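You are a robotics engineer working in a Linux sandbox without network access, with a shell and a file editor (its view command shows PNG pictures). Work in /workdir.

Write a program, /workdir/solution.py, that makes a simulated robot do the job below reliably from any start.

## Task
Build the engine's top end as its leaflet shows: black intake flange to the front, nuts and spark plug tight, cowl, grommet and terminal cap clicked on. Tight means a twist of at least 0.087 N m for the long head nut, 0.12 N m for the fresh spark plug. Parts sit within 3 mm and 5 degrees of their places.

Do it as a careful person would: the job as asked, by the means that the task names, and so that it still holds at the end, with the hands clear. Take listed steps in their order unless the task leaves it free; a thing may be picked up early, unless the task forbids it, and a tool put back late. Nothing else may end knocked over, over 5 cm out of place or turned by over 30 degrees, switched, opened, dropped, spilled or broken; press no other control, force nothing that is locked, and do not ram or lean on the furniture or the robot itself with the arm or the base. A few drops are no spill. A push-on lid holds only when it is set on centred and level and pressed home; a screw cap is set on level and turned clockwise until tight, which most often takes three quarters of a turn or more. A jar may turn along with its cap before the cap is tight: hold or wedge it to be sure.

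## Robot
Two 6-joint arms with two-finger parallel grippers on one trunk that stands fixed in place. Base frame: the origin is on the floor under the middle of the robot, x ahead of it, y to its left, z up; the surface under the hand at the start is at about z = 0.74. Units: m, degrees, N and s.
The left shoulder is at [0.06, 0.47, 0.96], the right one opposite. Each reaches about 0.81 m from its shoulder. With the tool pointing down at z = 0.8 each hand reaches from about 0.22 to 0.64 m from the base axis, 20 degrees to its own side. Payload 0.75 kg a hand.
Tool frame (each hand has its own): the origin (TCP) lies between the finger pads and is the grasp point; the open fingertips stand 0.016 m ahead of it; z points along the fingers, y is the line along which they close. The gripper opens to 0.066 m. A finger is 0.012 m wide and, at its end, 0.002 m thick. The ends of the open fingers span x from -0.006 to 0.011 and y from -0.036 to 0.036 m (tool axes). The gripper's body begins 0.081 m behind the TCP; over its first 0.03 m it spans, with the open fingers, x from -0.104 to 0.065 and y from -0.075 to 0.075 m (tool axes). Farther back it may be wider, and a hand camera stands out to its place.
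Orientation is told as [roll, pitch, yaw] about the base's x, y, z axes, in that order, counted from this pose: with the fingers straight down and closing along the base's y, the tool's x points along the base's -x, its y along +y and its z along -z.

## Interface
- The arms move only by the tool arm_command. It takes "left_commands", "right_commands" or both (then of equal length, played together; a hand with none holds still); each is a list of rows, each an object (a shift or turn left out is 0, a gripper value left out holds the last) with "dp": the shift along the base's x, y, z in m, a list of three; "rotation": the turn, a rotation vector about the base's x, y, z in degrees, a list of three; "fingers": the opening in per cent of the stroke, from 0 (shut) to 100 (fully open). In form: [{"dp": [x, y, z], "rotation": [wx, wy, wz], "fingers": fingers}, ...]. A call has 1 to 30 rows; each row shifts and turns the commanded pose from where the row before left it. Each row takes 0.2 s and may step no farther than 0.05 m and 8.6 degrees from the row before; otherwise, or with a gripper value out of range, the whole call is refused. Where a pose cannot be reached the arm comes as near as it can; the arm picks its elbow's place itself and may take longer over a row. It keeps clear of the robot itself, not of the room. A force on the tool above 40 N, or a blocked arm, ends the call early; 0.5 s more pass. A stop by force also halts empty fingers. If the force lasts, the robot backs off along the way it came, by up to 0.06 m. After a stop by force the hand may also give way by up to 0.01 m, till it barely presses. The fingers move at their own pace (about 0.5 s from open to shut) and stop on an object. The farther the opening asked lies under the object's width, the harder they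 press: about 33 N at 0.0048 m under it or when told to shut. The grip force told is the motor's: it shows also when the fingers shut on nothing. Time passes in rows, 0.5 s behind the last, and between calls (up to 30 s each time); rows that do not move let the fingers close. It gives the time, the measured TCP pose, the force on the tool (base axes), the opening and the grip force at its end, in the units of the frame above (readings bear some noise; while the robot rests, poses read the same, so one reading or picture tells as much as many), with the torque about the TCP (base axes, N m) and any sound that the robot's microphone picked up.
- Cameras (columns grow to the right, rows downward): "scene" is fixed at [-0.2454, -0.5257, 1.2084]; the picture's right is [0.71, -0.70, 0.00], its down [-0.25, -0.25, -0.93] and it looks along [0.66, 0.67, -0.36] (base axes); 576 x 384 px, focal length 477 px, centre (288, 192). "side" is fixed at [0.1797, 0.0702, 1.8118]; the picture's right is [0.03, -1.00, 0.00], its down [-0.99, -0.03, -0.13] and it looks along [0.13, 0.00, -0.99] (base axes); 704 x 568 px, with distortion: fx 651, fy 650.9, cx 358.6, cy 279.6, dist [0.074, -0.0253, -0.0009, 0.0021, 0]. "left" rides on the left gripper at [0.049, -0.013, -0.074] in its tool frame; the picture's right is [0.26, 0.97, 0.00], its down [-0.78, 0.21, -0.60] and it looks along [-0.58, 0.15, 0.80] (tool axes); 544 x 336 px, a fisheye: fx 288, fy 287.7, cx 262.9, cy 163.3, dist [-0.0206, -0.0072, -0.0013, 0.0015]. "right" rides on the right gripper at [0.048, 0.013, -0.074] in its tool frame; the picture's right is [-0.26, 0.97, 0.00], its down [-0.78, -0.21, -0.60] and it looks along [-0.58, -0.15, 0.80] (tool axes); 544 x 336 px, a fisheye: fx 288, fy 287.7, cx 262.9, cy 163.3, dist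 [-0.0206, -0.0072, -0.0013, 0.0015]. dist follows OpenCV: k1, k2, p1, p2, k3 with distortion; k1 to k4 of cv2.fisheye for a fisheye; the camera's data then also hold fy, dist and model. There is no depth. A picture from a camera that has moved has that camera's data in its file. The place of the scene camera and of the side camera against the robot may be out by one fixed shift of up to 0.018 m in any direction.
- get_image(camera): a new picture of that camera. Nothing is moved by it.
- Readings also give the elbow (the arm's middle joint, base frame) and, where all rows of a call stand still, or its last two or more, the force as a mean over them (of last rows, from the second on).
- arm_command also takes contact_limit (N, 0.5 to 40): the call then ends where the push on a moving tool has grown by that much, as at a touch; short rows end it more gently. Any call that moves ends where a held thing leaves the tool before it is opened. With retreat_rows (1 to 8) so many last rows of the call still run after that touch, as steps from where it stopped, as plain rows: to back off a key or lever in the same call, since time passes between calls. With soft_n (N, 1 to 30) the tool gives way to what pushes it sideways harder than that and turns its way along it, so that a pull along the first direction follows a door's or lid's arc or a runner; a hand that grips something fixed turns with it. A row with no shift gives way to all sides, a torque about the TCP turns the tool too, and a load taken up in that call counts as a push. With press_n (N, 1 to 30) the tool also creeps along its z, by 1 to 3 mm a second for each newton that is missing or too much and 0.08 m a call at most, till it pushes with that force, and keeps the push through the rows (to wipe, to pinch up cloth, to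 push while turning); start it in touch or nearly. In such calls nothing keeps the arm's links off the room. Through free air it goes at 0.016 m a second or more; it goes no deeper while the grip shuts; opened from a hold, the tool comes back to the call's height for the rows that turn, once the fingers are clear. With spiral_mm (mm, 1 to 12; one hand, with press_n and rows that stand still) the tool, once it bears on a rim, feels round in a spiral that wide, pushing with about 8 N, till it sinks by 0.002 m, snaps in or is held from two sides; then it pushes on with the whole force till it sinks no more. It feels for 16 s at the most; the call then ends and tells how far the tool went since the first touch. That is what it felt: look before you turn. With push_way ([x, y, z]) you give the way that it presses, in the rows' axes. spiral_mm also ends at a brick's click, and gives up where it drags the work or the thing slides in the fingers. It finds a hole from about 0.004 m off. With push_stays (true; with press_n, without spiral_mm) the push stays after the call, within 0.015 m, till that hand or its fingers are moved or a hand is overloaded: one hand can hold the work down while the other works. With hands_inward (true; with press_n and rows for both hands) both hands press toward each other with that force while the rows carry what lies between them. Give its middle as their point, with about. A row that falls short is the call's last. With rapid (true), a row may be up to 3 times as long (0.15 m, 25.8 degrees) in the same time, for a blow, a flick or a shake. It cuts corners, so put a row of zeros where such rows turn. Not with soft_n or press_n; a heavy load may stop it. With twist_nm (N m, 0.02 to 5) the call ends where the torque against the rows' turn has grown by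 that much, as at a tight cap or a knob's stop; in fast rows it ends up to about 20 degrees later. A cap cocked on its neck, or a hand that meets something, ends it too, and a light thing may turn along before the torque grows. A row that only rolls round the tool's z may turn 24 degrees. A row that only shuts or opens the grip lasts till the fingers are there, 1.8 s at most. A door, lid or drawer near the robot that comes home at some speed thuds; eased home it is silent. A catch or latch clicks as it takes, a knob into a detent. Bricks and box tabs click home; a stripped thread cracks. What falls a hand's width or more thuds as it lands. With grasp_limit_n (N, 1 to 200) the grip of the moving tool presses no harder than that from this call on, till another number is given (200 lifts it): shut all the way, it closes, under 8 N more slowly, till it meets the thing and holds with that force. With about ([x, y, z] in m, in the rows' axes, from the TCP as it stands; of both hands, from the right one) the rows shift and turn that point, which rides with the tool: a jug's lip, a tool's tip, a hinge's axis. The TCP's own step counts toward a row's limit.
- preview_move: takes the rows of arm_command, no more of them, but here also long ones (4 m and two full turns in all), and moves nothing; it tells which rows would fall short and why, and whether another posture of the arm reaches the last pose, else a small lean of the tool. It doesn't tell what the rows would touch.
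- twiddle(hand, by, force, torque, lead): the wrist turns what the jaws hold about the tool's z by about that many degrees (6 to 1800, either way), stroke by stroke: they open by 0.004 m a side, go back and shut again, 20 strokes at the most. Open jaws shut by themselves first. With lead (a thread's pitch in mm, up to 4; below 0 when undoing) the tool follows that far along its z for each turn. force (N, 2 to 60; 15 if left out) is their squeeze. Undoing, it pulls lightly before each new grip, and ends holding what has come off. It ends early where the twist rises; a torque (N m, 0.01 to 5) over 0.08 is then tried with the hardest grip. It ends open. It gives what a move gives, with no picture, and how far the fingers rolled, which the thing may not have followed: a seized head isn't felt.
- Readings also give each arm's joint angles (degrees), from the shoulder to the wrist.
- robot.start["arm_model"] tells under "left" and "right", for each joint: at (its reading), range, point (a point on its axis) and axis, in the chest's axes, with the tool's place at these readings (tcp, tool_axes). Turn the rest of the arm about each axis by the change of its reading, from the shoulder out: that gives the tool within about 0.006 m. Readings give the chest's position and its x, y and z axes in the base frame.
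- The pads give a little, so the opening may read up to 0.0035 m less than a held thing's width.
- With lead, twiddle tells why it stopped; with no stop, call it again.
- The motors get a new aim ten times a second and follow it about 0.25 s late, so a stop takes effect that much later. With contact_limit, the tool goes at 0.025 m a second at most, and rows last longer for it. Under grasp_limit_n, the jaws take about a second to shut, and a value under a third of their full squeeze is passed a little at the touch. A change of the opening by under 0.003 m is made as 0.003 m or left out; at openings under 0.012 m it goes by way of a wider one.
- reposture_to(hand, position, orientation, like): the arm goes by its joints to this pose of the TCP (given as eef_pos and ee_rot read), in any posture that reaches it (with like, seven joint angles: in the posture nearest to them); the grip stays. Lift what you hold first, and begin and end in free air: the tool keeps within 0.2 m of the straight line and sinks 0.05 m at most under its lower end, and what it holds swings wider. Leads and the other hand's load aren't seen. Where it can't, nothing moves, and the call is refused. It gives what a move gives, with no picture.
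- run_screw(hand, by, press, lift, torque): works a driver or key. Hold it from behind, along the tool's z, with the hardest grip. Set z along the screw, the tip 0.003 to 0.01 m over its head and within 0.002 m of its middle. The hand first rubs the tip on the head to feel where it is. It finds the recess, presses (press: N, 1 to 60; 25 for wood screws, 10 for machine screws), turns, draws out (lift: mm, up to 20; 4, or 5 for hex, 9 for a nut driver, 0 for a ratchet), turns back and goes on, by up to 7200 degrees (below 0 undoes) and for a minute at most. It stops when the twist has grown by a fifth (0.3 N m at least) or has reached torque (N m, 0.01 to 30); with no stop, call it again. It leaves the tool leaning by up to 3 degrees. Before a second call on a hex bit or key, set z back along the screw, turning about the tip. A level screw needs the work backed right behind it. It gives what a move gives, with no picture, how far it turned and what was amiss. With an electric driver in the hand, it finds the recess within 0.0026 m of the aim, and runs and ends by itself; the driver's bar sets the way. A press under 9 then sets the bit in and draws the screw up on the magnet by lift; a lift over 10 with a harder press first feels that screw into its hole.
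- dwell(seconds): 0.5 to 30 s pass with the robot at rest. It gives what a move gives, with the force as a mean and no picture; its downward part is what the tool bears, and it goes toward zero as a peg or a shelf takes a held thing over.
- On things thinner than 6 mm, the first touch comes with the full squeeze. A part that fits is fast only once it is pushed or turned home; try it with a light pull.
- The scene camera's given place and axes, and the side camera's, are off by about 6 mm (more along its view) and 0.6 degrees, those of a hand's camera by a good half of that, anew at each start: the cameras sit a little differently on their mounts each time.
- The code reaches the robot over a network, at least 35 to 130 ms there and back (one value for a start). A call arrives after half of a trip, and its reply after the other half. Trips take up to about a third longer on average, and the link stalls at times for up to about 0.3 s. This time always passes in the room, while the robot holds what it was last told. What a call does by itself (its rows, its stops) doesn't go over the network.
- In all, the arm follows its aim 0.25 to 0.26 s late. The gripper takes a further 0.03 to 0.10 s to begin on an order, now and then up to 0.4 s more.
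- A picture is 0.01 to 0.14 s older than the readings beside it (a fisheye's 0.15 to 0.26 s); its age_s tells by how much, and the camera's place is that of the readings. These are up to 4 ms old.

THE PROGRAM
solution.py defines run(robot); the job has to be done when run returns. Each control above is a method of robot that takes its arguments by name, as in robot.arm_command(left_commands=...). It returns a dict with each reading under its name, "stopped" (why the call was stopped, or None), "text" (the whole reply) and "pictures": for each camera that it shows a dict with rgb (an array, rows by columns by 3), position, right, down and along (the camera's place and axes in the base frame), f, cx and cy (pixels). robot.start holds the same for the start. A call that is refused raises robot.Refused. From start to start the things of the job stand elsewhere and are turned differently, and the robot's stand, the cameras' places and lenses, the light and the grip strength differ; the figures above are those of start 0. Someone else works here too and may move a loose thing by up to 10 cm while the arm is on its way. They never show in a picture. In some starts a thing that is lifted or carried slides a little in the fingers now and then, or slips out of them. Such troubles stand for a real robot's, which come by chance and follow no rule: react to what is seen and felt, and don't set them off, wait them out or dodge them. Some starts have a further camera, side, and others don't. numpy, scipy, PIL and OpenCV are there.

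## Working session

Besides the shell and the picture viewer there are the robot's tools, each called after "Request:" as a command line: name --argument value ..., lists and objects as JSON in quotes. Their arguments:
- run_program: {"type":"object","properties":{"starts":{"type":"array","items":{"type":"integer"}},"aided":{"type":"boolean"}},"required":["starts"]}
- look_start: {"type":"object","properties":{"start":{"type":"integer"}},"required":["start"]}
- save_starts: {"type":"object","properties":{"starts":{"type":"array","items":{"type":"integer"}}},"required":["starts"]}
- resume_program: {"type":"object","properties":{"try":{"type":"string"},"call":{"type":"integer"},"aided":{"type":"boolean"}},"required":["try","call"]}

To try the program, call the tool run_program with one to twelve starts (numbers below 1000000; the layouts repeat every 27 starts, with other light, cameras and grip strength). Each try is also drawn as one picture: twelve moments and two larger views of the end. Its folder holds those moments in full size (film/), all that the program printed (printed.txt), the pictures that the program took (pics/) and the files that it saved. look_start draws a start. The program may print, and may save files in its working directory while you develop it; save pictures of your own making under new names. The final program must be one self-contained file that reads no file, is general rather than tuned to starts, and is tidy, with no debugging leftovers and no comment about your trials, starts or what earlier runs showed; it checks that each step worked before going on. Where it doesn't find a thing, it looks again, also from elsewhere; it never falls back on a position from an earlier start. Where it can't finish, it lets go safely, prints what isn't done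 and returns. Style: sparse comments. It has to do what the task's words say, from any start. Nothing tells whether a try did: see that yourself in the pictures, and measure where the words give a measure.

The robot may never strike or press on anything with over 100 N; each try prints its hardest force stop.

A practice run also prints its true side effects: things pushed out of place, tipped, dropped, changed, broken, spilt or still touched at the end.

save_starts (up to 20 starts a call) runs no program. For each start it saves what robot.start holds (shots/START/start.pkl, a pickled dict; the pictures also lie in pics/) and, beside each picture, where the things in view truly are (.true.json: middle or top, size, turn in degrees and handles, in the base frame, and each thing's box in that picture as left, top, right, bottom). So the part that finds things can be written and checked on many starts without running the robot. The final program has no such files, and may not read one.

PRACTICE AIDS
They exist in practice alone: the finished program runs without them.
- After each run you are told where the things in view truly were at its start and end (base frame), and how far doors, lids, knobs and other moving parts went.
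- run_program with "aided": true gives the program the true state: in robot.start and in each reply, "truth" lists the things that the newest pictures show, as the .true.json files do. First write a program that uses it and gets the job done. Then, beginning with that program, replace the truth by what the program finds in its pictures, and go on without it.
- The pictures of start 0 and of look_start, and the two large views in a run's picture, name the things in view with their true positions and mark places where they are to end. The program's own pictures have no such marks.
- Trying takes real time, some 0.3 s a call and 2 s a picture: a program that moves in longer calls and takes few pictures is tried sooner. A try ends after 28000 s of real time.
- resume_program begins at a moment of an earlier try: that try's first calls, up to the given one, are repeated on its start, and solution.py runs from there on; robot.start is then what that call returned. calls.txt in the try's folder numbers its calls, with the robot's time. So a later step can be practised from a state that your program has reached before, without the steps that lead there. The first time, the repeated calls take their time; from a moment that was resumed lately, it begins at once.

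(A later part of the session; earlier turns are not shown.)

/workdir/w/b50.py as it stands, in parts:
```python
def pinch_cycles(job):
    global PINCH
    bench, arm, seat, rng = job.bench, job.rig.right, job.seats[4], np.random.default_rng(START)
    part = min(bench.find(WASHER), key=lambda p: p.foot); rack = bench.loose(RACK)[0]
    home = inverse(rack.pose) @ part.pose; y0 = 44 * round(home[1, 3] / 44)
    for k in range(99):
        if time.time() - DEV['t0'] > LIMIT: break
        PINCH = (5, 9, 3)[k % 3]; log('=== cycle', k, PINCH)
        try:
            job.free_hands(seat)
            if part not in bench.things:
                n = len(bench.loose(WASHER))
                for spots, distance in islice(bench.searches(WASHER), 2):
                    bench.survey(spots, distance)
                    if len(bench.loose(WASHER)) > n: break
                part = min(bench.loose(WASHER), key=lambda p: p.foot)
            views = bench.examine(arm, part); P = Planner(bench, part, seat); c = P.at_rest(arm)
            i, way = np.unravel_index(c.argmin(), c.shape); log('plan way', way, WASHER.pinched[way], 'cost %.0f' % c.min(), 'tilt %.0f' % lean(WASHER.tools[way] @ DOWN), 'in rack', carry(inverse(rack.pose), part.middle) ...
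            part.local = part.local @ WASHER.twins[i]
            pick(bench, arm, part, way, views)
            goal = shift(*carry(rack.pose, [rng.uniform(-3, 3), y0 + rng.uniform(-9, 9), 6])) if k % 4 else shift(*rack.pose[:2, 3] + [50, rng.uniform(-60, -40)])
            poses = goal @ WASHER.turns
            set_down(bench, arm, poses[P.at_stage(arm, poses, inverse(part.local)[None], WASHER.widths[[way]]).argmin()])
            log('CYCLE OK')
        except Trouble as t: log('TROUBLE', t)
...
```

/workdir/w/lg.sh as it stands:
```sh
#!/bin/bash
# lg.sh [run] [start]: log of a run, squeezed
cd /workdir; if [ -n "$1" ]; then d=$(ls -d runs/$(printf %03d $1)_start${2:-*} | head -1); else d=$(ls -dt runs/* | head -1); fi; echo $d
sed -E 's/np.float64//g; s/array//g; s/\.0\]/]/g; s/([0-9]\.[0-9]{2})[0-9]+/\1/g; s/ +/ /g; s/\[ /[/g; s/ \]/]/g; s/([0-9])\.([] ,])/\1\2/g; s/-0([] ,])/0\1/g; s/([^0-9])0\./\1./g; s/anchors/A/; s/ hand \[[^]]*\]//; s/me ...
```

```bash
cd /workdir; cat w/src/e_arm.py
```

```text
# ---------------------------------------------------------------- the arms

class Calibration:
    """Takes joint readings to the true pose of the fingers, learned from pictures of the engine."""
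    SPREAD = np.r_[0.3, 0.3, 4, 60, 60, 4, 0.01, 3, 3, 3, 3, 3, 0.02, 0.15, 0.15, 0.8, 0.8, 0.02, 0.3, 0.3, 0.3, 0.6, 0.6, 0.6]

    def __init__(self, shoulder):
        self.shoulder, self.values, self.sights = shoulder, np.zeros(24), []

    def terms(self, values):
        return nudged(self.shoulder, values[:6]), values[6:12], values[12:18], nudged(np.eye(4), values[18:])

    def hand(self, q, values=None, torques=None):
        base, zero, flex, tool = self.terms(self.values if values is None else values)
        return base @ links(q + zero + flex * (weight_torques(q) if torques is None else torques))[2] @ tool

    def joints(self, T):
        base, zero, flex, tool = self.terms(self.values)
        q = joints_for(inverse(base) @ T @ inverse(tool)) - zero
        return q - flex * weight_torques(q)

    def learn(self, q, T, information):
        slack = np.linalg.inv(information + np.diag(spread(10, 50.0) ** -2)) + np.diag(spread(0.1, 0.4) ** 2)
        self.sights.append((q, T, np.linalg.inv(np.linalg.cholesky(slack))))
        Q, seen, weights = map(np.array, zip(*self.sights))
        torques = weight_torques(Q)

        def misfit(values):
            miss = np.einsum('nij,nj->ni', weights, offset(seen, self.hand(Q, values, torques)))
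            miss *= (1 + (miss ** 2).sum(1, keepdims=True) / 40) ** -0.25
            return np.r_[miss.ravel(), values / self.SPREAD]
        self.values = least_squares(misfit, self.values, x_scale=self.SPREAD, max_nfev=12).x


class Arm:
    """One arm. Its joints trail their command by a sag and a band of friction, which every move allows for."""
    GIVE = np.array([0.3, 0.28, 0.45, 1.3, 1.2, 1.5])
    LEAST = np.array([0.2, 0.15, 0.15, 0, 0, 0])
    LEANS = np.array([turn('z', way) @ turn('y', angle) @ turn('z', -way) for angle in range(25) for way in range(0, 360, 45)])

    def __init__(self, rig, side):
        self.rig, self.side = rig, side
        s = 1 if side == 'left' else -1
        self.shoulder = shift(60, s * 470, 960)
        self.parked = joints_for(inverse(self.shoulder) @ tool_pose((330, s * 370, 1040), -s * 20, 3))
        self.calibration = Calibration(shift(-500, 0, -740) @ self.shoulder)
        self.mount = inverse(self.shoulder @ links(self.q)[2]) @ camera_pose(rig.robot.start['pictures'][side])
        self.command, self.bias, self.drift = self.q, np.zeros(6), np.eye(4)
        self.held, self.held_gap, self.slipped = None, 0.0, False

    def reading(self, name):
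        return np.array(self.rig.reply[f'{self.side}_{name}'], float)

    @property
    def q(self):
        T = np.eye(4)
        T[:3, :3] = Rotation.from_euler('xyz', self.reading('ee_rot'), degrees=True).as_matrix()
        return joints_for(inverse(self.shoulder) @ shift(*self.reading('eef_pos') * 1000) @ T @ DOWN)

    @property
    def hand(self):
        return self.drift @ self.calibration.hand(self.q)

    @property
    def pose(self):
        """Lets the arm stand as the parent frame of what it holds."""
        return self.hand

    def joints(self, T):
        return self.calibration.joints(inverse(self.drift) @ T)

    @property
    def gap(self):
        return float(self.reading('finger_gap')) * 1000

    @property
    def base(self):
        return self.calibration.terms(self.calibration.values)[0]

    @property
    def is_parked(self):
        return np.abs(self.q - self.parked).max() < 3

    def reach(self, T):
        """Joint readings for T. Where it is out of reach, the hand leans about its point as little as it has to."""
        point = shift(*carry(T, self.point))
        Q = self.joints(point @ self.LEANS @ inverse(point) @ T)
        possible = joint_margin(Q) > -3
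        if not possible.any():
            raise Trouble(f'the {self.side} arm cannot reach that far')
        return Q[possible.argmax()]

    def jacobian(self, q, point):
        """How a point of the hand moves for a degree of each joint."""
        points = carry(self.calibration.hand(q + 0.01 * np.eye(7, 6)), [point])[:, 0]
        return (points[:6] - points[6]).T / 0.01

    def finished(self, reply, command):
        """False where the robot stopped early."""
        self.command = self.q if reply['stopped'] else np.array(command, float)
        if self.held and (self.gap < 0.4 * self.held_gap or 'left the tool' in str(reply['stopped'])):
            self.slipped = True
            raise Trouble(f'the {self.held.kind.name} slipped from the fingers')
        return not reply['stopped']

    def order(self, command):
        """Commands the joints outright. Rows add up their errors; this does not."""
        T = self.shoulder @ links(command)[2]
        like = np.insert(command * ([-1, 1, 1, -1, 1, -1] if self.side == 'left' else 1), 2, 0)
        angles = Rotation.from_matrix((T @ DOWN)[:3, :3]).as_euler('xyz', degrees=True)
        try:
            reply = self.rig.call('reposture_to', hand=self.side, position=list(T[:3, 3] / 1000), orientation=list(angles), like=list(like))
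        except Trouble as trouble:
            log('REFUSED', trouble, command.round())
            return self.play([command])
        return self.finished(reply, command)

    def play(self, steps, **options):
        """Plays joint commands as rows; a plain number among them sets the fingers' gap."""
        rows, last = [], self.command
        for step in steps:
            if np.ndim(step):
                d = offset(links(step)[2], links(last)[2])
                count = int(max(norm(d[:3]) / 8.5, norm(d[3:]) / 48)) + 1
                rows += [dict(dp=list(d[3:] / 1000 / count), rotation=list(d[:3] / count))] * count
                last = step
            else:
                rows.append(dict(fingers=float(np.clip(step / WIDE * 100, 0, 100))))
        return all(self.finished(self.rig.call('arm_command', **{self.side + '_commands': rows[i:i + 30]}, **options), last)
                   for i in range(0, len(rows), 30))

    def command_for(self, q, start):
        """The command that takes the joints from start to q."""
        load, way = weight_torques(q), np.clip((q - start) / 0.15, -1, 1)
        sag = np.array([0, 0.12 + 0.138 * load[1], 0.46, 0.9 * load[3], 0.07, 0])
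        band = np.array([0.12, 0.2 + 0.09 * load[1], 0.46, 0.22, 0.26, 0.2])
        return q - sag + way * band - self.bias

    def move(self, q):
        if not self.order(self.command_for(q, self.q)):
            raise Trouble(f'the {self.side} arm was stopped on its way')

    def follow(self, path, **options):
        """Moves the joints through these readings in one sweep, with gaps among them as in play."""
        last, steps = self.q, []
        for step in path:
            steps.append(self.command_for(step, last) if np.ndim(step) else step)
            last = step if np.ndim(step) else last
        return self.play(steps, **options)

    @property
    def point(self):
        """The point of the hand whose place matters most."""
        return self.held.local[:3, 3] if self.held else TIP

    def miss(self, T):
        return carry(self.hand, self.point) - carry(T, self.point)

    def step(self, T, learn=0.0):
        """One short move to T. The coarse big joints stay put where the others can make up for them."""
        q = self.reach(T)
        idle, J = np.abs(self.q - q) < self.LEAST, self.jacobian(q, self.point) * [[1], [1], [0.4]]
        change, free = (self.q - q) * idle, J * ~idle
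        q = q + change - np.linalg.solve(free.T @ free + 0.4 * np.eye(6), free.T @ J @ change)
        self.move(q)
        self.bias = np.clip(self.bias + learn * ~idle * (self.q - q), -0.5, 0.5)

    def steer(self, T):
        """Goes straight to T, after a first short step that takes up the slack of the joints."""
        start = self.hand
        d = offset(T, start)
        length = max(norm(d[3:]), 2 * norm(d[:3]))
        for part in ([2.5 / length] if length > 7 else []) + list(np.linspace(0, 1, int(length / 30) + 2)[1:]):
            self.step(nudged(start, d * part))

    def hover(self, T, tolerance=0.6, tries=5):
        """Comes down to T in free air, again and again till it knows how the joints trail on that way."""
        for k in range(tries):
            self.step(shift(z=6) @ T)
            self.step(T, learn=1 / (k + 1.6))
            miss = self.miss(T)
            if norm(miss[:2]) < tolerance and abs(miss[2]) < 2.5 * tolerance:
                break

    def fingers(self, gap, force=None):
        self.play([gap, gap], **({} if force is None else dict(grasp_limit_n=force)))

    def shove(self, point, force):
        """Adds this force at a point of the hand to what the soft joints press with."""
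        return self.play([self.command + self.GIVE * np.degrees(force @ self.jacobian(self.q, point)) / 1000])

    def relax(self):
        """Stops pressing on whatever the hand touches."""
        self.move(self.q)

    def trust(self, view):
        """Takes the hand's pose as it was found in a picture."""
        self.drift = view.hand.local @ inverse(self.calibration.hand(view.q))

    def look(self):
        self.rig.rest()
        picture = self.rig.call('get_image', camera=self.side)['pictures'][self.side]
        view = View(picture, self.hand, self.mount, self.gap)
        view.arm, view.q = self, self.q
        return view


def camera_pose(picture):
    T = shift(*np.array(picture['position']) * 1000)
    T[:3, :3] = Rotation.from_matrix(np.c_[picture['right'], picture['down'], picture['along']]).as_matrix()
    return T


class Rig:
    def __init__(self, robot):
        self.robot, self.reply, self.still, self.clicks = robot, dict(robot.start), False, 0
        self.left, self.right = self.arms = Arm(self, 'left'), Arm(self, 'right')

    def call(self, name, **arguments):
        try:
            reply = getattr(self.robot, name)(**arguments)
        except self.robot.Refused as refusal:
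            raise Trouble(f'the robot refused: {refusal}') from refusal
        self.reply.update({k: v for k, v in reply.items() if k != 'pictures'})
        self.still = name in ('dwell', 'get_image')
        self.clicks += any('snap' in line or 'click' in line for line in reply['text'].splitlines() if line.startswith('heard'))
        return reply

    def rest(self):
        """Pictures come late, so the arms have to stand for a moment first."""
        if not self.still:
            self.call('dwell', seconds=0.5)

    def other(self, arm):
        return self.right if arm is self.left else self.left
```

```bash
cd /workdir; for s in 238 217; do echo "-- $s"; w/lg.sh 50 $s | grep -E "=== cycle|plan way|\] gap|TROUBLE|CYCLE|examine" | sed -E 's/^\[([0-9]+)\|[0-9]+\] /\1 /; s/examine washer right .*(TRUE|unseen)/\1/; s/plan way//; s/ for 14 force//; s/TROUBLE the//; s/=== cycle/\n#/' | awk '{ if ($1 ~ /^#/) printf "\n%s ", $0; else { $1=""; printf "%s;", $0 } }' | cut -c1-210 | head -34; done
```

```text
-- 238
;
# 0 5  TRUE[-151 -217 7] err[-.7 0 -.1] tilt 0; 63 True cost 21 tilt 0 in rack [3.9 8.1 6.9] closing 180; gap 12.7 7.0 miss [.7 1.9 .4]; washer slipped from the fingers;;
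# 1 9  TRUE[-98 -283 1] err[-.6 -.3 -.8] tilt 180; 63 True cost 31 tilt 0 in rack [57.1 -58 -.5] closing 30; gap 12.5 9.8 miss [-.3 .1 .6]; CYCLE OK;;
# 2 3  unseen; 63 True cost 20 tilt 0 in rack [.3 6.8 6.9] closing 180; gap 16.5 2.3 miss [-.3 .4 .4]; fingers missed the washer;;
# 3 5  unseen; 63 True cost 19 tilt 0 in rack [.4 6.6 7] closing 180; gap 12.7 6.2 miss [.4 -.1 .1]; CYCLE OK;;
# 4 9  unseen; 63 True cost 19 tilt 0 in rack [.1 4.6 6.7] closing -180; gap 12.7 7.3 miss [-1.2 1.2 0]; CYCLE OK;;
# 5 3  unseen; washer is no longer where it was;;
# 6 5  unseen; 10 False cost 2 tilt 0 in rack [-.7 -66.2 15.8] closing 120; gap 17.0 10.1 miss [.3 -.1 -.5]; fingers missed the washer;;
# 7 9  unseen; 10 False cost 1 tilt 0 in rack [-.6 -66.2 16] closing 119; gap 17.0 10.1 miss [-.3 .1 -.5]; fingers missed the washer;;
# 8 3  unseen; 10 False cost 2 tilt 0 in rack [-.5 -66.1 16] closing 120; gap 17.0 10.1 miss [-.1 0 -1.1]; fingers missed the washer;;
# 9 5  unseen; 10 False cost 2 tilt 0 in rack [-.6 -66.1 16] closing 89; gap 13.5 9.6 miss [-.7 -.5 -.7]; CYCLE OK;;
# 10 9  unseen; 63 True cost 16 tilt 0 in rack [2.1 -2.9 6.9] closing -180; gap 13.5 7.4 miss [-1 .4 -.2]; CYCLE OK;;
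# 11 3  unseen; 63 True cost 16 tilt 0 in rack [1.5 -.7 6.7] closing 165; gap 12.7 3.7 miss [-.1 .9 .5]; CYCLE OK;;
# 12 5  unseen; 63 True cost 19 tilt 0 in rack [-1.6 -6.5 6.8] closing 180; gap 12.7 6.9 miss [-.6 .9 0]; CYCLE OK;;
# 13 9  TRUE[-102 -263 2] err[-1.8 -.5 -1.2] tilt 9; washer is no longer where it was;;
# 14 3  TRUE[-102 -263 2] err[-1.2 -.1 -1.2] tilt 9; 64 True cost 20 tilt 0 in rack [52.5 -38 .6] closing 119; gap 12.7 2.4 miss [1.1 -.9 1.2]; CYCLE OK;;
# 15 5  unseen; 63 True cost 21 tilt 0 in rack [1.4 8.7 7] closing 180; gap 18.0 3.2 miss [-1.3 -.5 .4]; fingers missed the washer;;
# 16 9  unseen; 63 True cost 24 tilt 0 in rack [1.4 8.8 6.9] closing 180; gap 12.5 9.7 miss [.6 .3 .3]; washer slipped from the fingers;;
# 17 3  unseen; 63 True cost 23 tilt 0 in rack [1.9 8.9 7] closing -0; gap 12.7 4.0 miss [.1 .8 -.1]; washer slipped from the fingers;;
# 18 5  unseen; 63 True cost 21 tilt 0 in rack [1.6 8.4 7.2] closing 180; gap 12.7 6.0 miss [.1 .8 .4]; washer slipped from the fingers;;
# 19 9  unseen; 63 True cost 22 tilt 0 in rack [.3 8.8 7.2] closing -179; gap 12.5 9.6 miss [1.3 1.3 .4]; washer slipped from the fingers;;
# 20 3  unseen; 63 True cost 23 tilt 0 in rack [1.6 9.2 7.2] closing -0; gap 16.5 2.4 miss [-1.3 -.6 -.1]; fingers missed the washer;;
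# 21 5  unseen; 63 True cost 22 tilt 0 in rack [1.2 9.2 7.2] closing -0; gap 15.2 3.6 miss [-1.7 -.2 -.5]; washer slipped from the fingers;;
# 22 9  unseen; 63 True cost 22 tilt 0 in rack [-1.1 9.2 7.4] closing 1; gap 17.5 5.6 miss [-1.3 -.2 -.1]; fingers missed the washer;;
# 23 3  unseen; 63 True cost 23 tilt 0 in rack [-1.1 9.2 7.2] closing -0; gap 16.5 2.7 miss [-1.5 -.5 -.3]; fingers missed the washer;;
# 24 5  unseen; 63 True cost 22 tilt 0 in rack [-1.1 9.1 7.4] closing -180; gap 16.5 3.8 miss [-1.1 -.9 .1]; fingers missed the washer;;
# 25 9  unseen; 63 True cost 22 tilt 0 in rack [-1 9.1 7.3] closing 1; gap 12.5 7.7 miss [-1 .8 -.3]; washer slipped from the fingers;;
# 26 3  unseen; 63 True cost 21 tilt 0 in rack [-4.5 8.4 7.7] closing 180; gap 16.5 5.3 miss [-.2 0 -.7]; fingers missed the washer;;
# 27 5  unseen; 63 True cost 21 tilt 0 in rack [-4.4 8.3 7.7] closing -180; gap 18.7 3.8 miss [.9 0 -.2]; fingers missed the washer;;
# 28 9  unseen; 63 True cost 21 tilt 0 in rack [-4.2 8.2 7.7] closing -180; gap 18.0 7.8 miss [.4 -.9 -.5]; fingers missed the washer;;
# 29 3  unseen; 63 True cost 21 tilt 0 in rack [-4.4 8.3 7.2] closing 180; gap 19.0 4.5 miss [.9 -.3 -.4]; fingers missed the washer;;
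# 30 5  unseen; 63 True cost 21 tilt 0 in rack [-4.1 8.3 7.5] closing 179; gap 16.5 4.6 miss [-.2 .4 -.3]; fingers missed the washer;;
# 31 9  unseen; 63 True cost 21 tilt 0 in rack [-4.4 8.3 7.6] closing 179; gap 16.3 5.5 miss [-.3 .5 -.5]; fingers missed the washer;;
# 32 3  unseen; 63 True cost 21 tilt 0 in rack [-4.2 8.4 7.5] closing 179; gap 18.2 2.6 miss [.7 -.7 -.1]; fingers missed the washer;;
-- 217
;
# 0 5  TRUE[-158 -218 7] err[-.7 -.3 -.2] tilt 0; 71 True cost 20 tilt 0 in rack [-3.4 6.8 6.8] closing -180; gap 18.2 5.7 miss [0 .2 -.1]; fingers missed the washer;;
# 1 9  TRUE[-158 -218 7] err[-.7 -.5 -.3] tilt 0; 63 True cost 19 tilt 0 in rack [-3.3 6.6 6.7] closing -179; gap 19.2 10.1 miss [.4 -.9 -.2]; fingers missed the washer;;
# 2 3  TRUE[-158 -218 7] err[-.6 -.4 -.1] tilt 0; 63 True cost 18 tilt 0 in rack [-3.3 6.6 7] closing -180; gap 17.9 3.5 miss [-.2 -.8 .1]; fingers missed the washer;;
# 3 5  TRUE[-158 -218 7] err[-.6 -.4 -.2] tilt 0; 71 True cost 20 tilt 0 in rack [-3.3 6.7 6.7] closing -178; gap 16.0 3.9 miss [-.4 .5 .1]; fingers missed the washer;;
# 4 9  TRUE[-158 -218 7] err[-.7 -.4 -.2] tilt 0; 71 True cost 20 tilt 0 in rack [-3.4 6.7 6.9] closing -178; gap 12.5 11.0 miss [.4 .9 0]; washer slipped from the fingers;;
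# 5 3  TRUE[-160 -217 7] err[-.5 -.5 .1] tilt 0; 63 True cost 20 tilt 0 in rack [-5.1 7.5 7.2] closing 165; right arm was stopped on its way;;
# 6 5  TRUE[-160 -217 7] err[-.6 -.3 0] tilt 0; 63 True cost 20 tilt 0 in rack [-5.2 7.7 7.2] closing 166; gap 16.3 4.4 miss [.8 -.5 0]; fingers missed the washer;;
# 7 9  TRUE[-158 -217 7] err[-1 -.5 -.1] tilt 0; 63 True cost 21 tilt 0 in rack [-3.6 7.6 6.9] closing -179; gap 16.6 5.7 miss [-.5 -.6 0]; fingers missed the washer;;
# 8 3  TRUE[-158 -214 7] err[-1.2 -1.1 -.2] tilt 0; 64 True cost 26 tilt 0 in rack [-3.8 10 6.9] closing 3; gap 17.0 3.6 miss [-.3 1 -.5]; fingers missed the washer;;
# 9 5  TRUE[-158 -214 7] err[-1.2 -.9 .1] tilt 0; 64 True cost 26 tilt 0 in rack [-3.9 10.2 7] closing 4; gap 18.2 5.1 miss [.5 0 -.6]; fingers missed the washer;;
# 10 9  TRUE[-158 -214 7] err[-1.2 -1 -.2] tilt 0; 71 True cost 25 tilt 0 in rack [-3.8 10.1 6.8] closing -180; gap 17.6 7.8 miss [.2 -.1 .5]; fingers missed the washer;;
# 11 3  TRUE[-158 -214 7] err[-1.2 -1 -.3] tilt 0; 71 True cost 25 tilt 0 in rack [-3.9 10.1 6.9] closing 180; gap 16.0 1.9 miss [-.4 -.7 .1]; fingers missed the washer;;
# 12 5  TRUE[-158 -214 7] err[-1.2 -.9 -.2] tilt 0; 64 True cost 27 tilt 0 in rack [-3.8 10.1 6.8] closing 1; gap 16.6 4.6 miss [-.2 -.7 -.5]; fingers missed the washer;;
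# 13 9  TRUE[-158 -214 7] err[-1.3 -1 -.1] tilt 0; 71 True cost 25 tilt 0 in rack [-3.9 10.1 6.9] closing -180; gap 17.0 6.9 miss [.1 -.3 -.3]; fingers missed the washer;;
# 14 3  TRUE[-158 -214 7] err[-1.3 -1 -.1] tilt 0; 71 True cost 25 tilt 0 in rack [-4 10 6.9] closing -180; gap 18.6 2.7 miss [.6 .4 .1]; fingers missed the washer;;
# 15 5  TRUE[-158 -214 7] err[-1.1 -1 -.2] tilt 0; 71 True cost 25 tilt 0 in rack [-3.7 10.1 6.8] closing 180; gap 17.6 2.5 miss [0 .5 -.2]; fingers missed the washer;;
# 16 9  TRUE[-158 -214 7] err[-1.2 -.9 -.1] tilt 0; 71 True cost 24 tilt 0 in rack [-3.8 10.1 7] closing -180; gap 16.3 6.3 miss [-.3 -.8 0]; fingers missed the washer;;
# 17 3  TRUE[-158 -214 7] err[-1.3 -.9 -.1] tilt 0; 71 True cost 24 tilt 0 in rack [-3.9 10.2 7] closing 179; gap 15.7 4.9 miss [-.7 -.4 -.1]; washer slipped from the fingers;;
# 18 5  TRUE[-159 -214 7] err[-1.1 -.8 -.1] tilt 0; 71 True cost 24 tilt 0 in rack [-4.7 10.3 6.8] closing 165; right arm was stopped on its way;;
# 19 9  TRUE[-159 -214 7] err[-1.1 -.9 -.1] tilt 0; 71 True cost 24 tilt 0 in rack [-4.8 10.1 7] closing 165; right arm was stopped on its way;;
# 20 3  TRUE[-159 -214 7] err[-1 -1 0] tilt 0; 63 True cost 23 tilt 0 in rack [-4.6 10 7.2] closing -1; gap 16.6 2.9 miss [.8 -.6 -.3]; fingers missed the washer;;
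# 21 5  TRUE[-159 -214 7] err[-1.1 -.9 -.1] tilt 0; 71 True cost 24 tilt 0 in rack [-4.8 10.1 6.9] closing 165; right arm was stopped on its way;;
# 22 9  TRUE[-159 -214 7] err[-1.1 -.9 -.1] tilt 0; 71 True cost 24 tilt 0 in rack [-4.8 10.1 7.1] closing 164; right arm was stopped on its way;;
# 23 3  TRUE[-159 -214 7] err[-1 -.9 -.1] tilt 0; 71 True cost 24 tilt 0 in rack [-4.6 10.2 7] closing 166; gap 18.9 4.6 miss [.8 -.5 .4]; fingers missed the washer;;
# 24 5  TRUE[-159 -214 7] err[-1.1 -.9 -.1] tilt 0; 71 True cost 24 tilt 0 in rack [-4.8 10.2 6.9] closing 166; right arm was stopped on its way;;
# 25 9  TRUE[-159 -214 7] err[-1 -1 -.1] tilt 0; 71 True cost 24 tilt 0 in rack [-4.7 10.1 6.9] closing 165; right arm was stopped on its way;;
# 26 3  TRUE[-159 -214 7] err[-1 -.9 -.2] tilt 0; 71 True cost 24 tilt 0 in rack [-4.6 10.1 6.9] closing 180; gap 16.0 3.8 miss [.7 -1 -.1]; fingers missed the washer;;
# 27 5  TRUE[-159 -214 7] err[-1.1 -1 -.1] tilt 0; 71 True cost 24 tilt 0 in rack [-4.8 10.1 6.9] closing 165; right arm was stopped on its way;;
# 28 9  TRUE[-159 -214 7] err[-1.2 -.9 -.2] tilt 0; 71 True cost 24 tilt 0 in rack [-4.9 10.1 6.9] closing 165; right arm was stopped on its way;;
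# 29 3  TRUE[-159 -214 7] err[-1.1 -.9 -.2] tilt 0; 71 True cost 24 tilt 0 in rack [-4.8 10.1 6.9] closing 165; right arm was stopped on its way;;
# 30 5  TRUE[-159 -214 7] err[-1.1 -.8 -.2] tilt 0; 71 True cost 24 tilt 0 in rack [-4.8 10.3 6.9] closing 165; right arm was stopped on its way;;
# 31 9  TRUE[-159 -214 7] err[-1 -1 -.1] tilt 0; 71 True cost 24 tilt 0 in rack [-4.7 10 7.1] closing 165; gap 16.0 8.4 miss [-.4 -.1 -.1]; fingers missed the washer;;
# 32 3  TRUE[-159 -214 7] err[-1.1 -1 0] tilt 0; 71 True cost 24 tilt 0 in rack [-4.7 10.1 7] closing 164; right arm was stopped on its way;;
```

```bash
cd /workdir; f(){ w/lg.sh 50 $1 | grep -E "=== cycle|touch|\] gap|STOP|last look" | sed -E 's/^\[([0-9]+)\|[0-9]+\] /\1 /; s/ for 14 force//; s/=== cycle/\n#/; s/touch//; s/last look [^ ]* (\[[^]]*\]).*/LL \1/; s/STOP.*(left the tool|force [0-9.]+ N|[0-9.]+ N).*/STOP \1/' | awk '{ if ($1 ~ /^#/) printf "\n%s ", $0; else { $1=""; printf "%s;", $0 } }' | cut -c1-330; }; f 238 | sed -n '2,6p;12,14p;17,21p'; echo; f 217 | sed -n '2,9p'; w/lg.sh 50 217 | grep -m3 STOP
```

```text
# 0 5  LL [0 0 0 .1 .3 .1]; [.56 -.34 .57] F [-4 -4 11]; [-.82 -.6 -.29] F [-2 -2 8]; [.23 .39 .24] F [-3 -2 5]; gap 12.7 7.0 miss [.7 1.9 .4]; STOP left the tool;;
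# 1 9  LL [.1 0 0 -.1 .7 -.1]; [-1.66 -.99 .65] F [-9 -5 20]; [-.62 .58 .08] F [-2 0 6]; gap 12.5 9.8 miss [-.3 .1 .6];;
# 2 3  LL [0 0 0 .2 .1 .1]; [.28 -.66 .2] F [-4 -4 13]; [.09 .8 .17] F [-3 -2 5]; gap 16.5 2.3 miss [-.3 .4 .4];;
# 3 5  LL [0 0 0 .1 .2 0]; [.02 .21 .14] F [-4 -4 12]; [1.35 .34 0] F [-2 -3 4]; [-.4 .04 -.21] F [-2 -1 5]; gap 12.7 6.2 miss [.4 -.1 .1];;
# 4 9  LL [0 0 0 .2 .1 -.1]; [-.46 -.51 .07] F [-3 -4 12]; [.33 .78 -.03] F [-2 -2 5]; gap 12.7 7.3 miss [-1.2 1.2 0];;
# 10 9  LL [0 0 0 -.1 .2 -.1]; [.96 .6 .08] F [-3 -4 11]; [.58 .25 -.29] F [-1 0 5]; [-.21 -.53 .13] F [-2 -3 8]; gap 13.5 7.4 miss [-1 .4 -.2];;
# 11 3  LL [0 0 0 0 .1 .1]; [-.04 .09 .22] F [-4 -4 14]; [-.39 -.53 .21] F [-2 -2 6]; gap 12.7 3.7 miss [-.1 .9 .5];;
# 12 5  LL [0 0 0 .1 .2 -.1]; [-.4 -.25 -.08] F [-4 -2 11]; [-1.05 .08 .08] F [-3 -3 9]; gap 12.7 6.9 miss [-.6 .9 0];;
# 15 5  LL [0 0 0 .1 .3 .1]; [-.01 .27 .22] F [-4 -2 16]; [-.6 .09 .29] F [-1 -1 6]; [-.81 -.78 .22] F [-2 -4 10]; gap 18.0 3.2 miss [-1.3 -.5 .4];;
# 16 9  LL [0 0 0 .2 .2 0]; [.67 .87 .33] F [-3 -4 12]; [-.03 1.4 .08] F [-2 -2 4]; [-.97 -.5 -.15] F [-2 -2 4]; gap 12.5 9.7 miss [.6 .3 .3]; STOP left the tool;;
# 17 3  LL [0 0 0 .2 0 -.1]; [.9 .83 .05] F [-3 -3 9]; [1 .29 -.1] F [-1 -1 3]; gap 12.7 4.0 miss [.1 .8 -.1]; STOP left the tool;;
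# 18 5  LL [0 0 0 .2 .1 .1]; [.38 -.18 .56] F [-4 -4 12]; [.02 -.56 -.18] F [-2 -4 6]; gap 12.7 6.0 miss [.1 .8 .4]; STOP left the tool;;
# 19 9  LL [0 0 0 0 .2 0]; [.63 1.13 .34] F [-4 -2 10]; [.03 -.36 .03] F [-2 -2 4]; gap 12.5 9.6 miss [1.3 1.3 .4]; STOP left the tool;;

# 0 5  LL [0 0 0 .1 .1 0]; [.07 .66 -.24] F [-3 -5 13]; [1.07 .94 .5] F [-2 -2 6]; [.3 .18 .2] F [-3 -3 8]; gap 18.2 5.7 miss [0 .2 -.1];;
# 1 9  LL [0 0 0 .2 0 -.1]; [-.16 -1.28 -.43] F [-4 -5 11]; [-.16 -.85 .2] F [-1 -3 7]; gap 19.2 10.1 miss [.4 -.9 -.2];;
# 2 3  LL [0 0 0 .1 0 .2]; [.38 1.09 .52] F [-2 -4 12]; [-.86 -1.27 -.5] F [-2 -3 5]; [-.11 -.85 .1] F [-3 -3 8]; gap 17.9 3.5 miss [-.2 -.8 .1];;
# 3 5  LL [0 0 0 .3 0 -.1]; [.33 .91 -.14] F [-2 -4 12]; [.77 .57 .1] F [-1 -3 4]; gap 16.0 3.9 miss [-.4 .5 .1];;
# 4 9  LL [0 0 0 .3 .1 .1]; [.69 .48 -.09] F [-2 -3 10]; [-.47 -.83 -.2] F [-2 -2 8]; gap 12.5 11.0 miss [.4 .9 0]; STOP 0 N;;
# 5 3  LL [0 0 0 .1 0 .3]; [-.12 -.06 .24] F [-4 -6 13]; STOP 1 N;;
# 6 5  LL [0 0 0 0 .1 .2]; [.2 -.18 .12] F [-3 -4 12]; [.01 -.54 -.1] F [-1 -2 13]; gap 16.3 4.4 miss [.8 -.5 0];;
# 7 9  LL [0 0 0 0 -.1 .1]; [.35 .33 .01] F [-2 -4 12]; [-.67 -.76 0] F [-2 -3 9]; gap 16.6 5.7 miss [-.5 -.6 0];;
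[345|60] STOP reposture_to stopped (right hand): the force on the tool passed its limit at 40 N (the readings are from after the stop); the commanded pose is now the Md one []
[391|67] STOP reposture_to stopped (right hand): the force on the tool passed its limit at 41 N (the readings are from after the stop); the commanded pose is now the Md one []
[841|110] STOP reposture_to stopped (right hand): the force on the tool passed its limit at 52 N (the readings are from after the stop); the commanded pose is now the Md one []
```

```bash
cd /workdir; cat w/tc.py; cat w/sh.py; ls runs/050_start217* | head; cat w/devhook.py 2>/dev/null || ls w/*.py | tr '\n' ' '
```

```text
import pickle,sys,numpy as np
np.set_printoptions(precision=1,suppress=True,linewidth=200)
def trace(run,start):
    out=[]
    with open('/workdir/runs/%03d_start%d/trace.pkl'%(run,start),'rb') as f:
        while 1:
            try: out.append(pickle.load(f))
            except EOFError: return out
if __name__=='__main__':
    run,start,a,b=map(int,sys.argv[1:5])
    for e in trace(run,start):
        if a<=e['call']<=b and e['name']!='dwell':
            tip=(e['hand']@[3,0,16.75,1])[:3]
            print(e['call'],e['name'][:3],e['side'][0],len(e['rows']),'t%.1f'%e['t'],'tip',tip,'q',np.round(e['q']).astype(int),'j5 %.0f'%e['joints'][5],'F',e['force'].round().astype(int),'gap %.1f'%e['gap'])
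import sys,glob,cv2
sys.path.insert(0,'/workdir/w')
from mont import mont
# sh.py run start [cols scale] [indices]
run,start=int(sys.argv[1]),sys.argv[2]; cols=int(sys.argv[3]) if len(sys.argv)>3 else 4; sc=float(sys.argv[4]) if len(sys.argv)>4 else .8
d='/workdir/runs/%03d_start%s/'%(run,start); fs=[]
for a in sys.argv[5:]:
    k='v' if a[0]=='v' else 'o'; a=a.lstrip('vo'); r=a.split('-')
    for i in range(int(r[0]),int(r[-1])+1): fs+=glob.glob(d+'%s%04d.%s'%(k,i,'jpg' if k=='o' else 'png'))
fs=fs or sorted(glob.glob(d+'o*.jpg'))
ims=[cv2.imread(f)[::-1,::-1].copy() if f.endswith('png') else cv2.imread(f) for f in fs]
mont(ims,cols,'/workdir/w/m.png',sc,[f[-8:-4] if f.endswith('png') else '' for f in fs]); print(len(fs))
calls.txt
film
film.png
log.txt
o0045.jpg
o0046.jpg
o0048.jpg
o0049.jpg
o0051.jpg
o0052.jpg


# ================================================================ DEV
import pickle, time, sys, os, traceback
np.set_printoptions(precision=2, suppress=True, linewidth=200)
DEV = dict(calls=0, n=0, views=[], t0=time.time())
_call, _look = Rig.call, Arm.look
LOG = open('log.txt', 'w')
def log(*a): print('[%d|%d]' % (DEV['calls'], DEV['n']), *a, flush=True, file=LOG)
def call(self, name, **k):
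    r = _call(self, name, **k); DEV['calls'] += 1
    if name != 'get_image' and (r.get('stopped') or 'short' in r.get('text', '')):
        log('STOP', name, r.get('stopped'), [l[:300] for l in r['text'].split('\n') if 'short' in l or 'note' in l.lower()])
    if name == 'get_image': DEV['pic'] = list(r['pictures'].values())[0]; DEV['truth'] = r.get('truth')
    return r
def look(self):
    v = _look(self); v.n = DEV['n']
    p = {k: x for k, x in DEV['pic'].items() if k != 'rgb'}
    cv2.imwrite('v%04d.png' % v.n, v.rgb[:, :, ::-1])
    extra = DEV['snap']() if 'snap' in DEV else {}
    pickle.dump(dict(pic=p, side=self.side, q=v.q, hand=v.hand.local, mount=self.mount, gap=v.gap, truth=DEV['truth'], call=DEV['calls'],
                     other=self.rig.other(self).hand, other_gap=self.rig.other(self).gap, **extra), open('v%04d.pkl' % v.n, 'wb'))
    DEV['n'] += 1
    return v
Rig.call, Arm.look = call, look

LAY={0:(0,0),1:(0,0),3:(0,0),21:(0,0),5:(0,-50),6:(0,-50),23:(0,-50),15:(0,50),26:(0,50),11:(0,100),8:(50,0),10:(50,0),12:(50,0),13:(50,0),19:(50,0),25:(50,0),4:(50,-50),16:(50,-50),18:(50,-50),22:(50,-50),9:(50,-100),24:(50,100),20:(100,0),2:(100,-50),7:(100,-100),14:(100,50),17:(150,0)}
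START = int(os.getcwd().split('start')[-1].split('_')[0])
ORIGIN = np.array([440 + LAY[START % 27][0], 30 + LAY[START % 27][1], 740.])
def shots():
    sys.path.insert(0, '/workdir/w'); c = os.getcwd(); os.chdir('/workdir'); import tr; T = tr.truth(START % 27); os.chdir(c)
    return [(t['name'], np.array(t['centre']) * 1e3 - ORIGIN, t['yaw'], t.get('tilt', 0), np.array(t['size']) * 1e3) for t in T]

NAMED = dict(base=BASE_GASKET, barrel=BARREL, copper=COPPER_GASKET, head=HEAD, washer=WASHER, nut=NUT, plug=PLUG, cowl=COWL, grommet=GROMMET, cap=CAP)
def kind_of(n): return NAMED.get(n.split()[0] if 'gasket' in n else n.split()[-1])
def error_of(part):
    c = [(np.array(t['centre']) * 1e3 - ORIGIN, t) for t in DEV.get('truth') or [] if kind_of(t['name']) is part.kind]
    if not c: return 'unseen'
    p, t = min(c, key=lambda c: norm(c[0] - part.middle)); mid = carry(part.pose, [-3 * (part.kind is BARREL), 0, part.kind.height / 2])
    return 'TRUE%s err%s yaw %.0f tilt %s' % (p.round(), (mid - p).round(1), wrapped(heading(part.pose[:, 0]) - t['yaw'] - 90, part.kind.period or 1), t.get('tilt', 0))
def save(bench, tag, seats=()):
    S = dict(calls=DEV['calls'], n=DEV['n'], arms=[dict(shoulder=a.calibration.shoulder, values=a.calibration.values, sights=a.calibration.sights, mount=a.mount, command=a.command, bias=a.bias, drift=a.drift, held_gap=a.held_gap) for a in bench.rig.arms],
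             parts=[(p.kind.name, p.local, p.mounted, p.parent and p.parent.side) for p in bench.things], unknown=bench.unknown, seats=[(s.done, s.part and bench.things.index(s.part)) for s in seats], staged=[p.staged for p in bench.things], last_seen={k.name: v for k, v in bench.last_seen.items()})
    pickle.dump(S, open('%s.state' % tag, 'wb'))
def load(robot, run, tag):
    S = pickle.load(open('/workdir/runs/%03d_start%d/%s.state' % (run, START, tag), 'rb')); rig = Rig.__new__(Rig)
    rig.robot, rig.reply, rig.still, rig.clicks = robot, dict(robot.start), False, 0; rig.arms = []
    for side, c in zip(('left', 'right'), S['arms']):
        s = 1 if side == 'left' else -1
        a = Arm.__new__(Arm); a.rig, a.side, a.shoulder = rig, side, shift(60, s * 470, 960); a.parked = joints_for(inverse(a.shoulder) @ tool_pose((330, s * 370, 1040), -s * 20, 3))
        a.calibration = Calibration(c['shoulder']); a.calibration.values = c['values']; a.calibration.sights = c['sights']
        a.slipped = False; a.mount, a.command, a.bias, a.drift, a.held, a.held_gap = c['mount'], c['command'], np.zeros(6), c['drift'], None, c.get('held_gap', 0); rig.arms.append(a)
    rig.left, rig.right = rig.arms; DEV['calls'] = S['calls']; b = Bench(rig)
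    for n, T, m, h in S['parts']:
        p = Part([k for k in KINDS if k.name == n][0], T); p.mounted = m; b.things.append(p)
        if h: p.parent = getattr(rig, h); p.parent.held = p
    if 'unknown' in S: b.unknown = S['unknown']; b.unseen[:] = False; b.floor = clutter_heights(b.unknown, rig.left.base[0, 3] + 116); DEV['n'] = S['n']
    b.seats = seats()
    for p, f in zip(b.things, S.get('staged', ())): p.staged = f
    b.last_seen = {k: S['last_seen'][k.name] for k in KINDS if k.name in S.get('last_seen', {})}
    for s, (done, i) in zip(b.seats, S.get('seats', ())): s.done, s.part = done, None if i is None else b.things[i]
    return b
def shot(views, bodies, part, tag='o'):
    ims = []
    for v in views:
        c = v.project(part.middle); R = int((part.kind.radius * 1.25 + part.kind.height * .3 + 16) * 288 / norm(part.middle - v.eye)); s = 200 / R
        A = np.array([[-s, 0, 200 + s * c[0]], [0, -s, 200 + s * c[1]]]); a = cv2.warpAffine(np.ascontiguousarray(v.rgb[:, :, ::-1]), A, (400, 400), flags=cv2.INTER_CUBIC); a = ((a / 255.) ** .75 * 255).astype(np.uint8)
        for b in bodies:
            e = v.outline(b, bodies)
            if len(e):
                P, uv, n, _ = v.across(b.pose, e); d, t = v.find_edges(uv, n, 1.5)
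                for p, k in zip(uv, (t > .15) & (abs(d) < .8)): cv2.circle(a, tuple(int(x) for x in (A @ np.r_[p, 1]) * 16), 14, ((0, 255, 0) if b is part else (255, 200, 0)) if k else (255, 0, 255), -1, cv2.LINE_AA, 4)
        cv2.putText(a, str(v.n), (4, 16), 0, .55, (0, 255, 255), 2); cv2.imwrite('%s%04d.jpg' % (tag, v.n), a)
def true_of(name):
    return [(np.round(np.array(t['centre']) * 1e3 - ORIGIN), t['yaw'], t.get('tilt')) for t in DEV['truth'] or [] if name in t['name']]
_call2 = Rig.call
def call2(self, name, **k):
    r = _call2(self, name, **k)
    if r.get('sound') or 'sound' in r.get('text', '').lower() or 'heard' in r.get('text', '').lower(): log('SOUND', {k: v for k, v in r.items() if 'sound' in k}, [l for l in r['text'].split('\n') if 'sound' in l.lower() or 'heard' in l.lower()])
    return r
Rig.call = call2
TRACE = []
_call3 = Rig.call
def call3(self, name, **k):
    r = _call3(self, name, **k)
    if name != 'get_image' and hasattr(self, 'arms'):
        side = 'left' if 'left_commands' in k or k.get('hand') == 'left' else 'right'; a = getattr(self, side); rows = k.get(side + '_commands', [])
        e = dict(call=DEV['calls'], name=name, side=side, before=a.command.copy(), q=a.q, rows=rows, t=r['time_s'], force=a.reading('force'), torque=a.reading('torque'), gap=a.gap, stopped=r.get('stopped'), opts={x: y for x, y in k.items() if 'commands' not in x}, hand=a.hand, joints=r[side + '_joint angles'])
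        with open('trace.pkl', 'ab') as f: pickle.dump(e, f)
    return r
Rig.call = call3
```

```bash
cd /workdir; for d in runs/050_start* runs/049_start*; do grep -E "\] (gap|touch|at grasp)|left the tool|\] measure|missed" $d/log.txt | awk '/touch/{t="P"} /at grasp/{t="G"} /\] gap/{g=$3; w=$5; f=$7; pend=1; next} pend&&/left the tool/{print t,w,g,"slip"; pend=0} pend&&/missed/{print t,w,g,"miss"; pend=0} pend&&/measure/{print t,w,g,"ok"; pend=0}'; done | sort | uniq -c | awk '{k=$2" "$3; if(k!=p) printf "\n%s: ",k; p=k; printf "%s%s×%s ",$4,($5=="ok"?"":"-"$5),$1}'; echo; cat w/src/f_room.py | sed -n 1,75p
```

```text
G 10.0: 9.0×8 9.1×7 
G 11.5: 10.1×1 10.2×1 10.3×1 10.5×1 10.5-slip×1 
G 14: 0.0-miss×3 12.2×2 12.2-slip×1 12.3×1 12.3-slip×2 12.5×6 12.5-slip×6 12.6×3 12.6-slip×1 12.7×2 12.8×2 12.9×4 13.0×1 13.1×2 13.2×1 13.3×7 13.4×4 13.5×2 13.7×1 13.9×1 14.9×1 15.8×1 16.0×1 16.1-miss×1 16.3-miss×3 16.4-miss×1 16.5-miss×1 16.6-miss×1 17.0-miss×3 17.2-miss×2 17.3-miss×1 17.4-miss×1 17.5-miss×4 17.7-miss×2 17.8-miss×3 17.9-miss×3 18.0-miss×1 18.2-miss×3 18.5-miss×4 18.6-miss×2 18.7-miss×2 18.8-miss×3 19.0-miss×1 19.3-miss×1 20.3-miss×1 20.9-miss×2 
G 16: 16.8×1 17.2×1 
G 19.0: 17.5×2 17.7×2 17.7-slip×1 17.8×1 
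G 22: 21.7×3 21.8×5 21.9×4 22.4×3 
G 37.6: 35.7×1 35.9×2 
G 54: 53.4×5 53.5×4 53.6×9 53.7×1 53.8×1 
G 56: 50.9-miss×1 55.4×2 55.5×1 55.6×5 55.7×2 
G 58: 57.4×8 57.5×8 57.6×3 
G 60: 59.4×1 59.5×4 59.6×1 59.7×1 
P 14: 12.5×2 12.5-slip×3 12.7×8 12.7-slip×7 12.8-slip×1 13.5×1 16.0-miss×4 16.3-miss×5 16.5-miss×6 16.6-miss×5 16.7-miss×1 17.0-miss×4 17.3-miss×1 17.5-miss×2 17.6-miss×3 17.7-miss×1 17.8-miss×1 17.9-miss×4 18.0-miss×2 18.2-miss×6 18.6-miss×3 18.7-miss×1 18.9-miss×1 19.0-miss×2 19.2-miss×3 
P 60: 59.5×1 59.7-slip×1 


# ---------------------------------------------------------------- keeping clear

def skin(solids, pitch):
    """Points spread over the faces of four-sided solids."""
    points = []
    for solid in solids:
        low, high = solid.corners[:4], solid.corners[4:]
        for t in np.linspace(0, 1, int(norm(high - low).max() / pitch) + 2):
            ring = low + t * (high - low)
            for a, b in zip(ring, np.roll(ring, -1, 0)):
                points.append(np.linspace(a, b, int(norm(b - a) / pitch) + 1, endpoint=False))
    return np.concatenate(points)


PALM_SOLIDS = [*[Solid(s * np.array([(38, 0), (24, 75), (-24, 75), (-38, 0)]), -108, -80, show='') for s in (1, -1)],
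               Solid(rectangle(34, 50, x=49), -108, -80, show=''), Solid(rectangle(70, 56, x=-70), -150, -88, show=''),
               Solid(rectangle(70, 70), -230, -108, show='')]
PALM = skin(PALM_SOLIDS, 18)
BALLS = np.array([(0, 0, -5, 38), (0, 35, -55, 38), (0, -35, -55, 38), (0, 45, -105, 45), (0, -45, -105, 45),
                  (-72, 0, -115, 45), (45, 0, -92, 38), (0, 0, -165, 48)], float)


@lru_cache
def finger_skin(gap, pitch):
    return skin(finger_solids(gap), pitch)


def hand_shape(gap):
    return Shape(*finger_solids(gap, 's'), *PALM_SOLIDS)


def forearm(arm, Q):
    elbow, wrist, _ = (arm.base @ T for T in links(Q))
    t = np.linspace(0, 1, 9)[:, None]
    return elbow[..., None, :3, 3] * t + wrist[..., None, :3, 3] * (1 - t)


def balls(arm, Q):
    return np.concatenate([carry(arm.calibration.hand(Q), BALLS[:, :3]), forearm(arm, Q)], -2), np.r_[BALLS[:, 3], [45] * 9]


def apart(arm, Q, other, q=None):
    """Room between this arm, at each of the readings Q, and the other."""
    (here, r), (there, s) = balls(arm, Q), balls(other, other.q if q is None else q)
    return (norm(here[..., None, :] - there) - r[:, None] - s).min((-1, -2))


def widened(image, radius):
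    pitch = radius // 4
    steps = square_grid(radius - pitch)
    disc = (norm(steps) < radius - pitch + 0.3) & ((steps % max(pitch, 1) == 0) | (np.abs(steps) == radius - pitch)).all(-1)
    return cv2.dilate(cv2.dilate(image, np.ones((2 * pitch + 1,) * 2, np.uint8)), disc.astype(np.uint8))


class Relief:
    """The height of everything on the table on a 1 mm grid, and how deep the robot would reach into it."""
    CORNER, SIZE = np.array([-400, -480]), (840, 1120)

    def __init__(self, bodies, floor):
        self.heights = floor.copy()
        for body in bodies:
            for solid in body.shape.solids:
                corners, T = carry(body.pose, solid.corners), body.pose @ solid.place
                cells = np.clip(corners[:, :2] - self.CORNER, 0, np.array(self.SIZE) - 2)
                (x0, y0), (x1, y1) = cells.min(0).astype(int), cells.max(0).astype(int) + 2
                mask = np.zeros((x1 - x0, y1 - y0), np.uint8)
                cv2.fillConvexPoly(mask, cv2.convexHull(np.round(cells - [x0, y0]).astype(np.int32)[:, ::-1].copy()), 1)
                if lean(T) < 10 and solid.holes and solid.holes[0][2] > 10:
                    cv2.circle(mask, tuple(np.round(T[:2, 3] - self.CORNER - [x0, y0]).astype(int)[::-1].tolist()), int(solid.holes[0][2]), 0, -1)
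                patch = self.heights[x0:x1, y0:y1]
                patch[mask > 0] = np.maximum(patch[mask > 0], corners[:, 2].max())
        self.maps = {0: self.heights}
```

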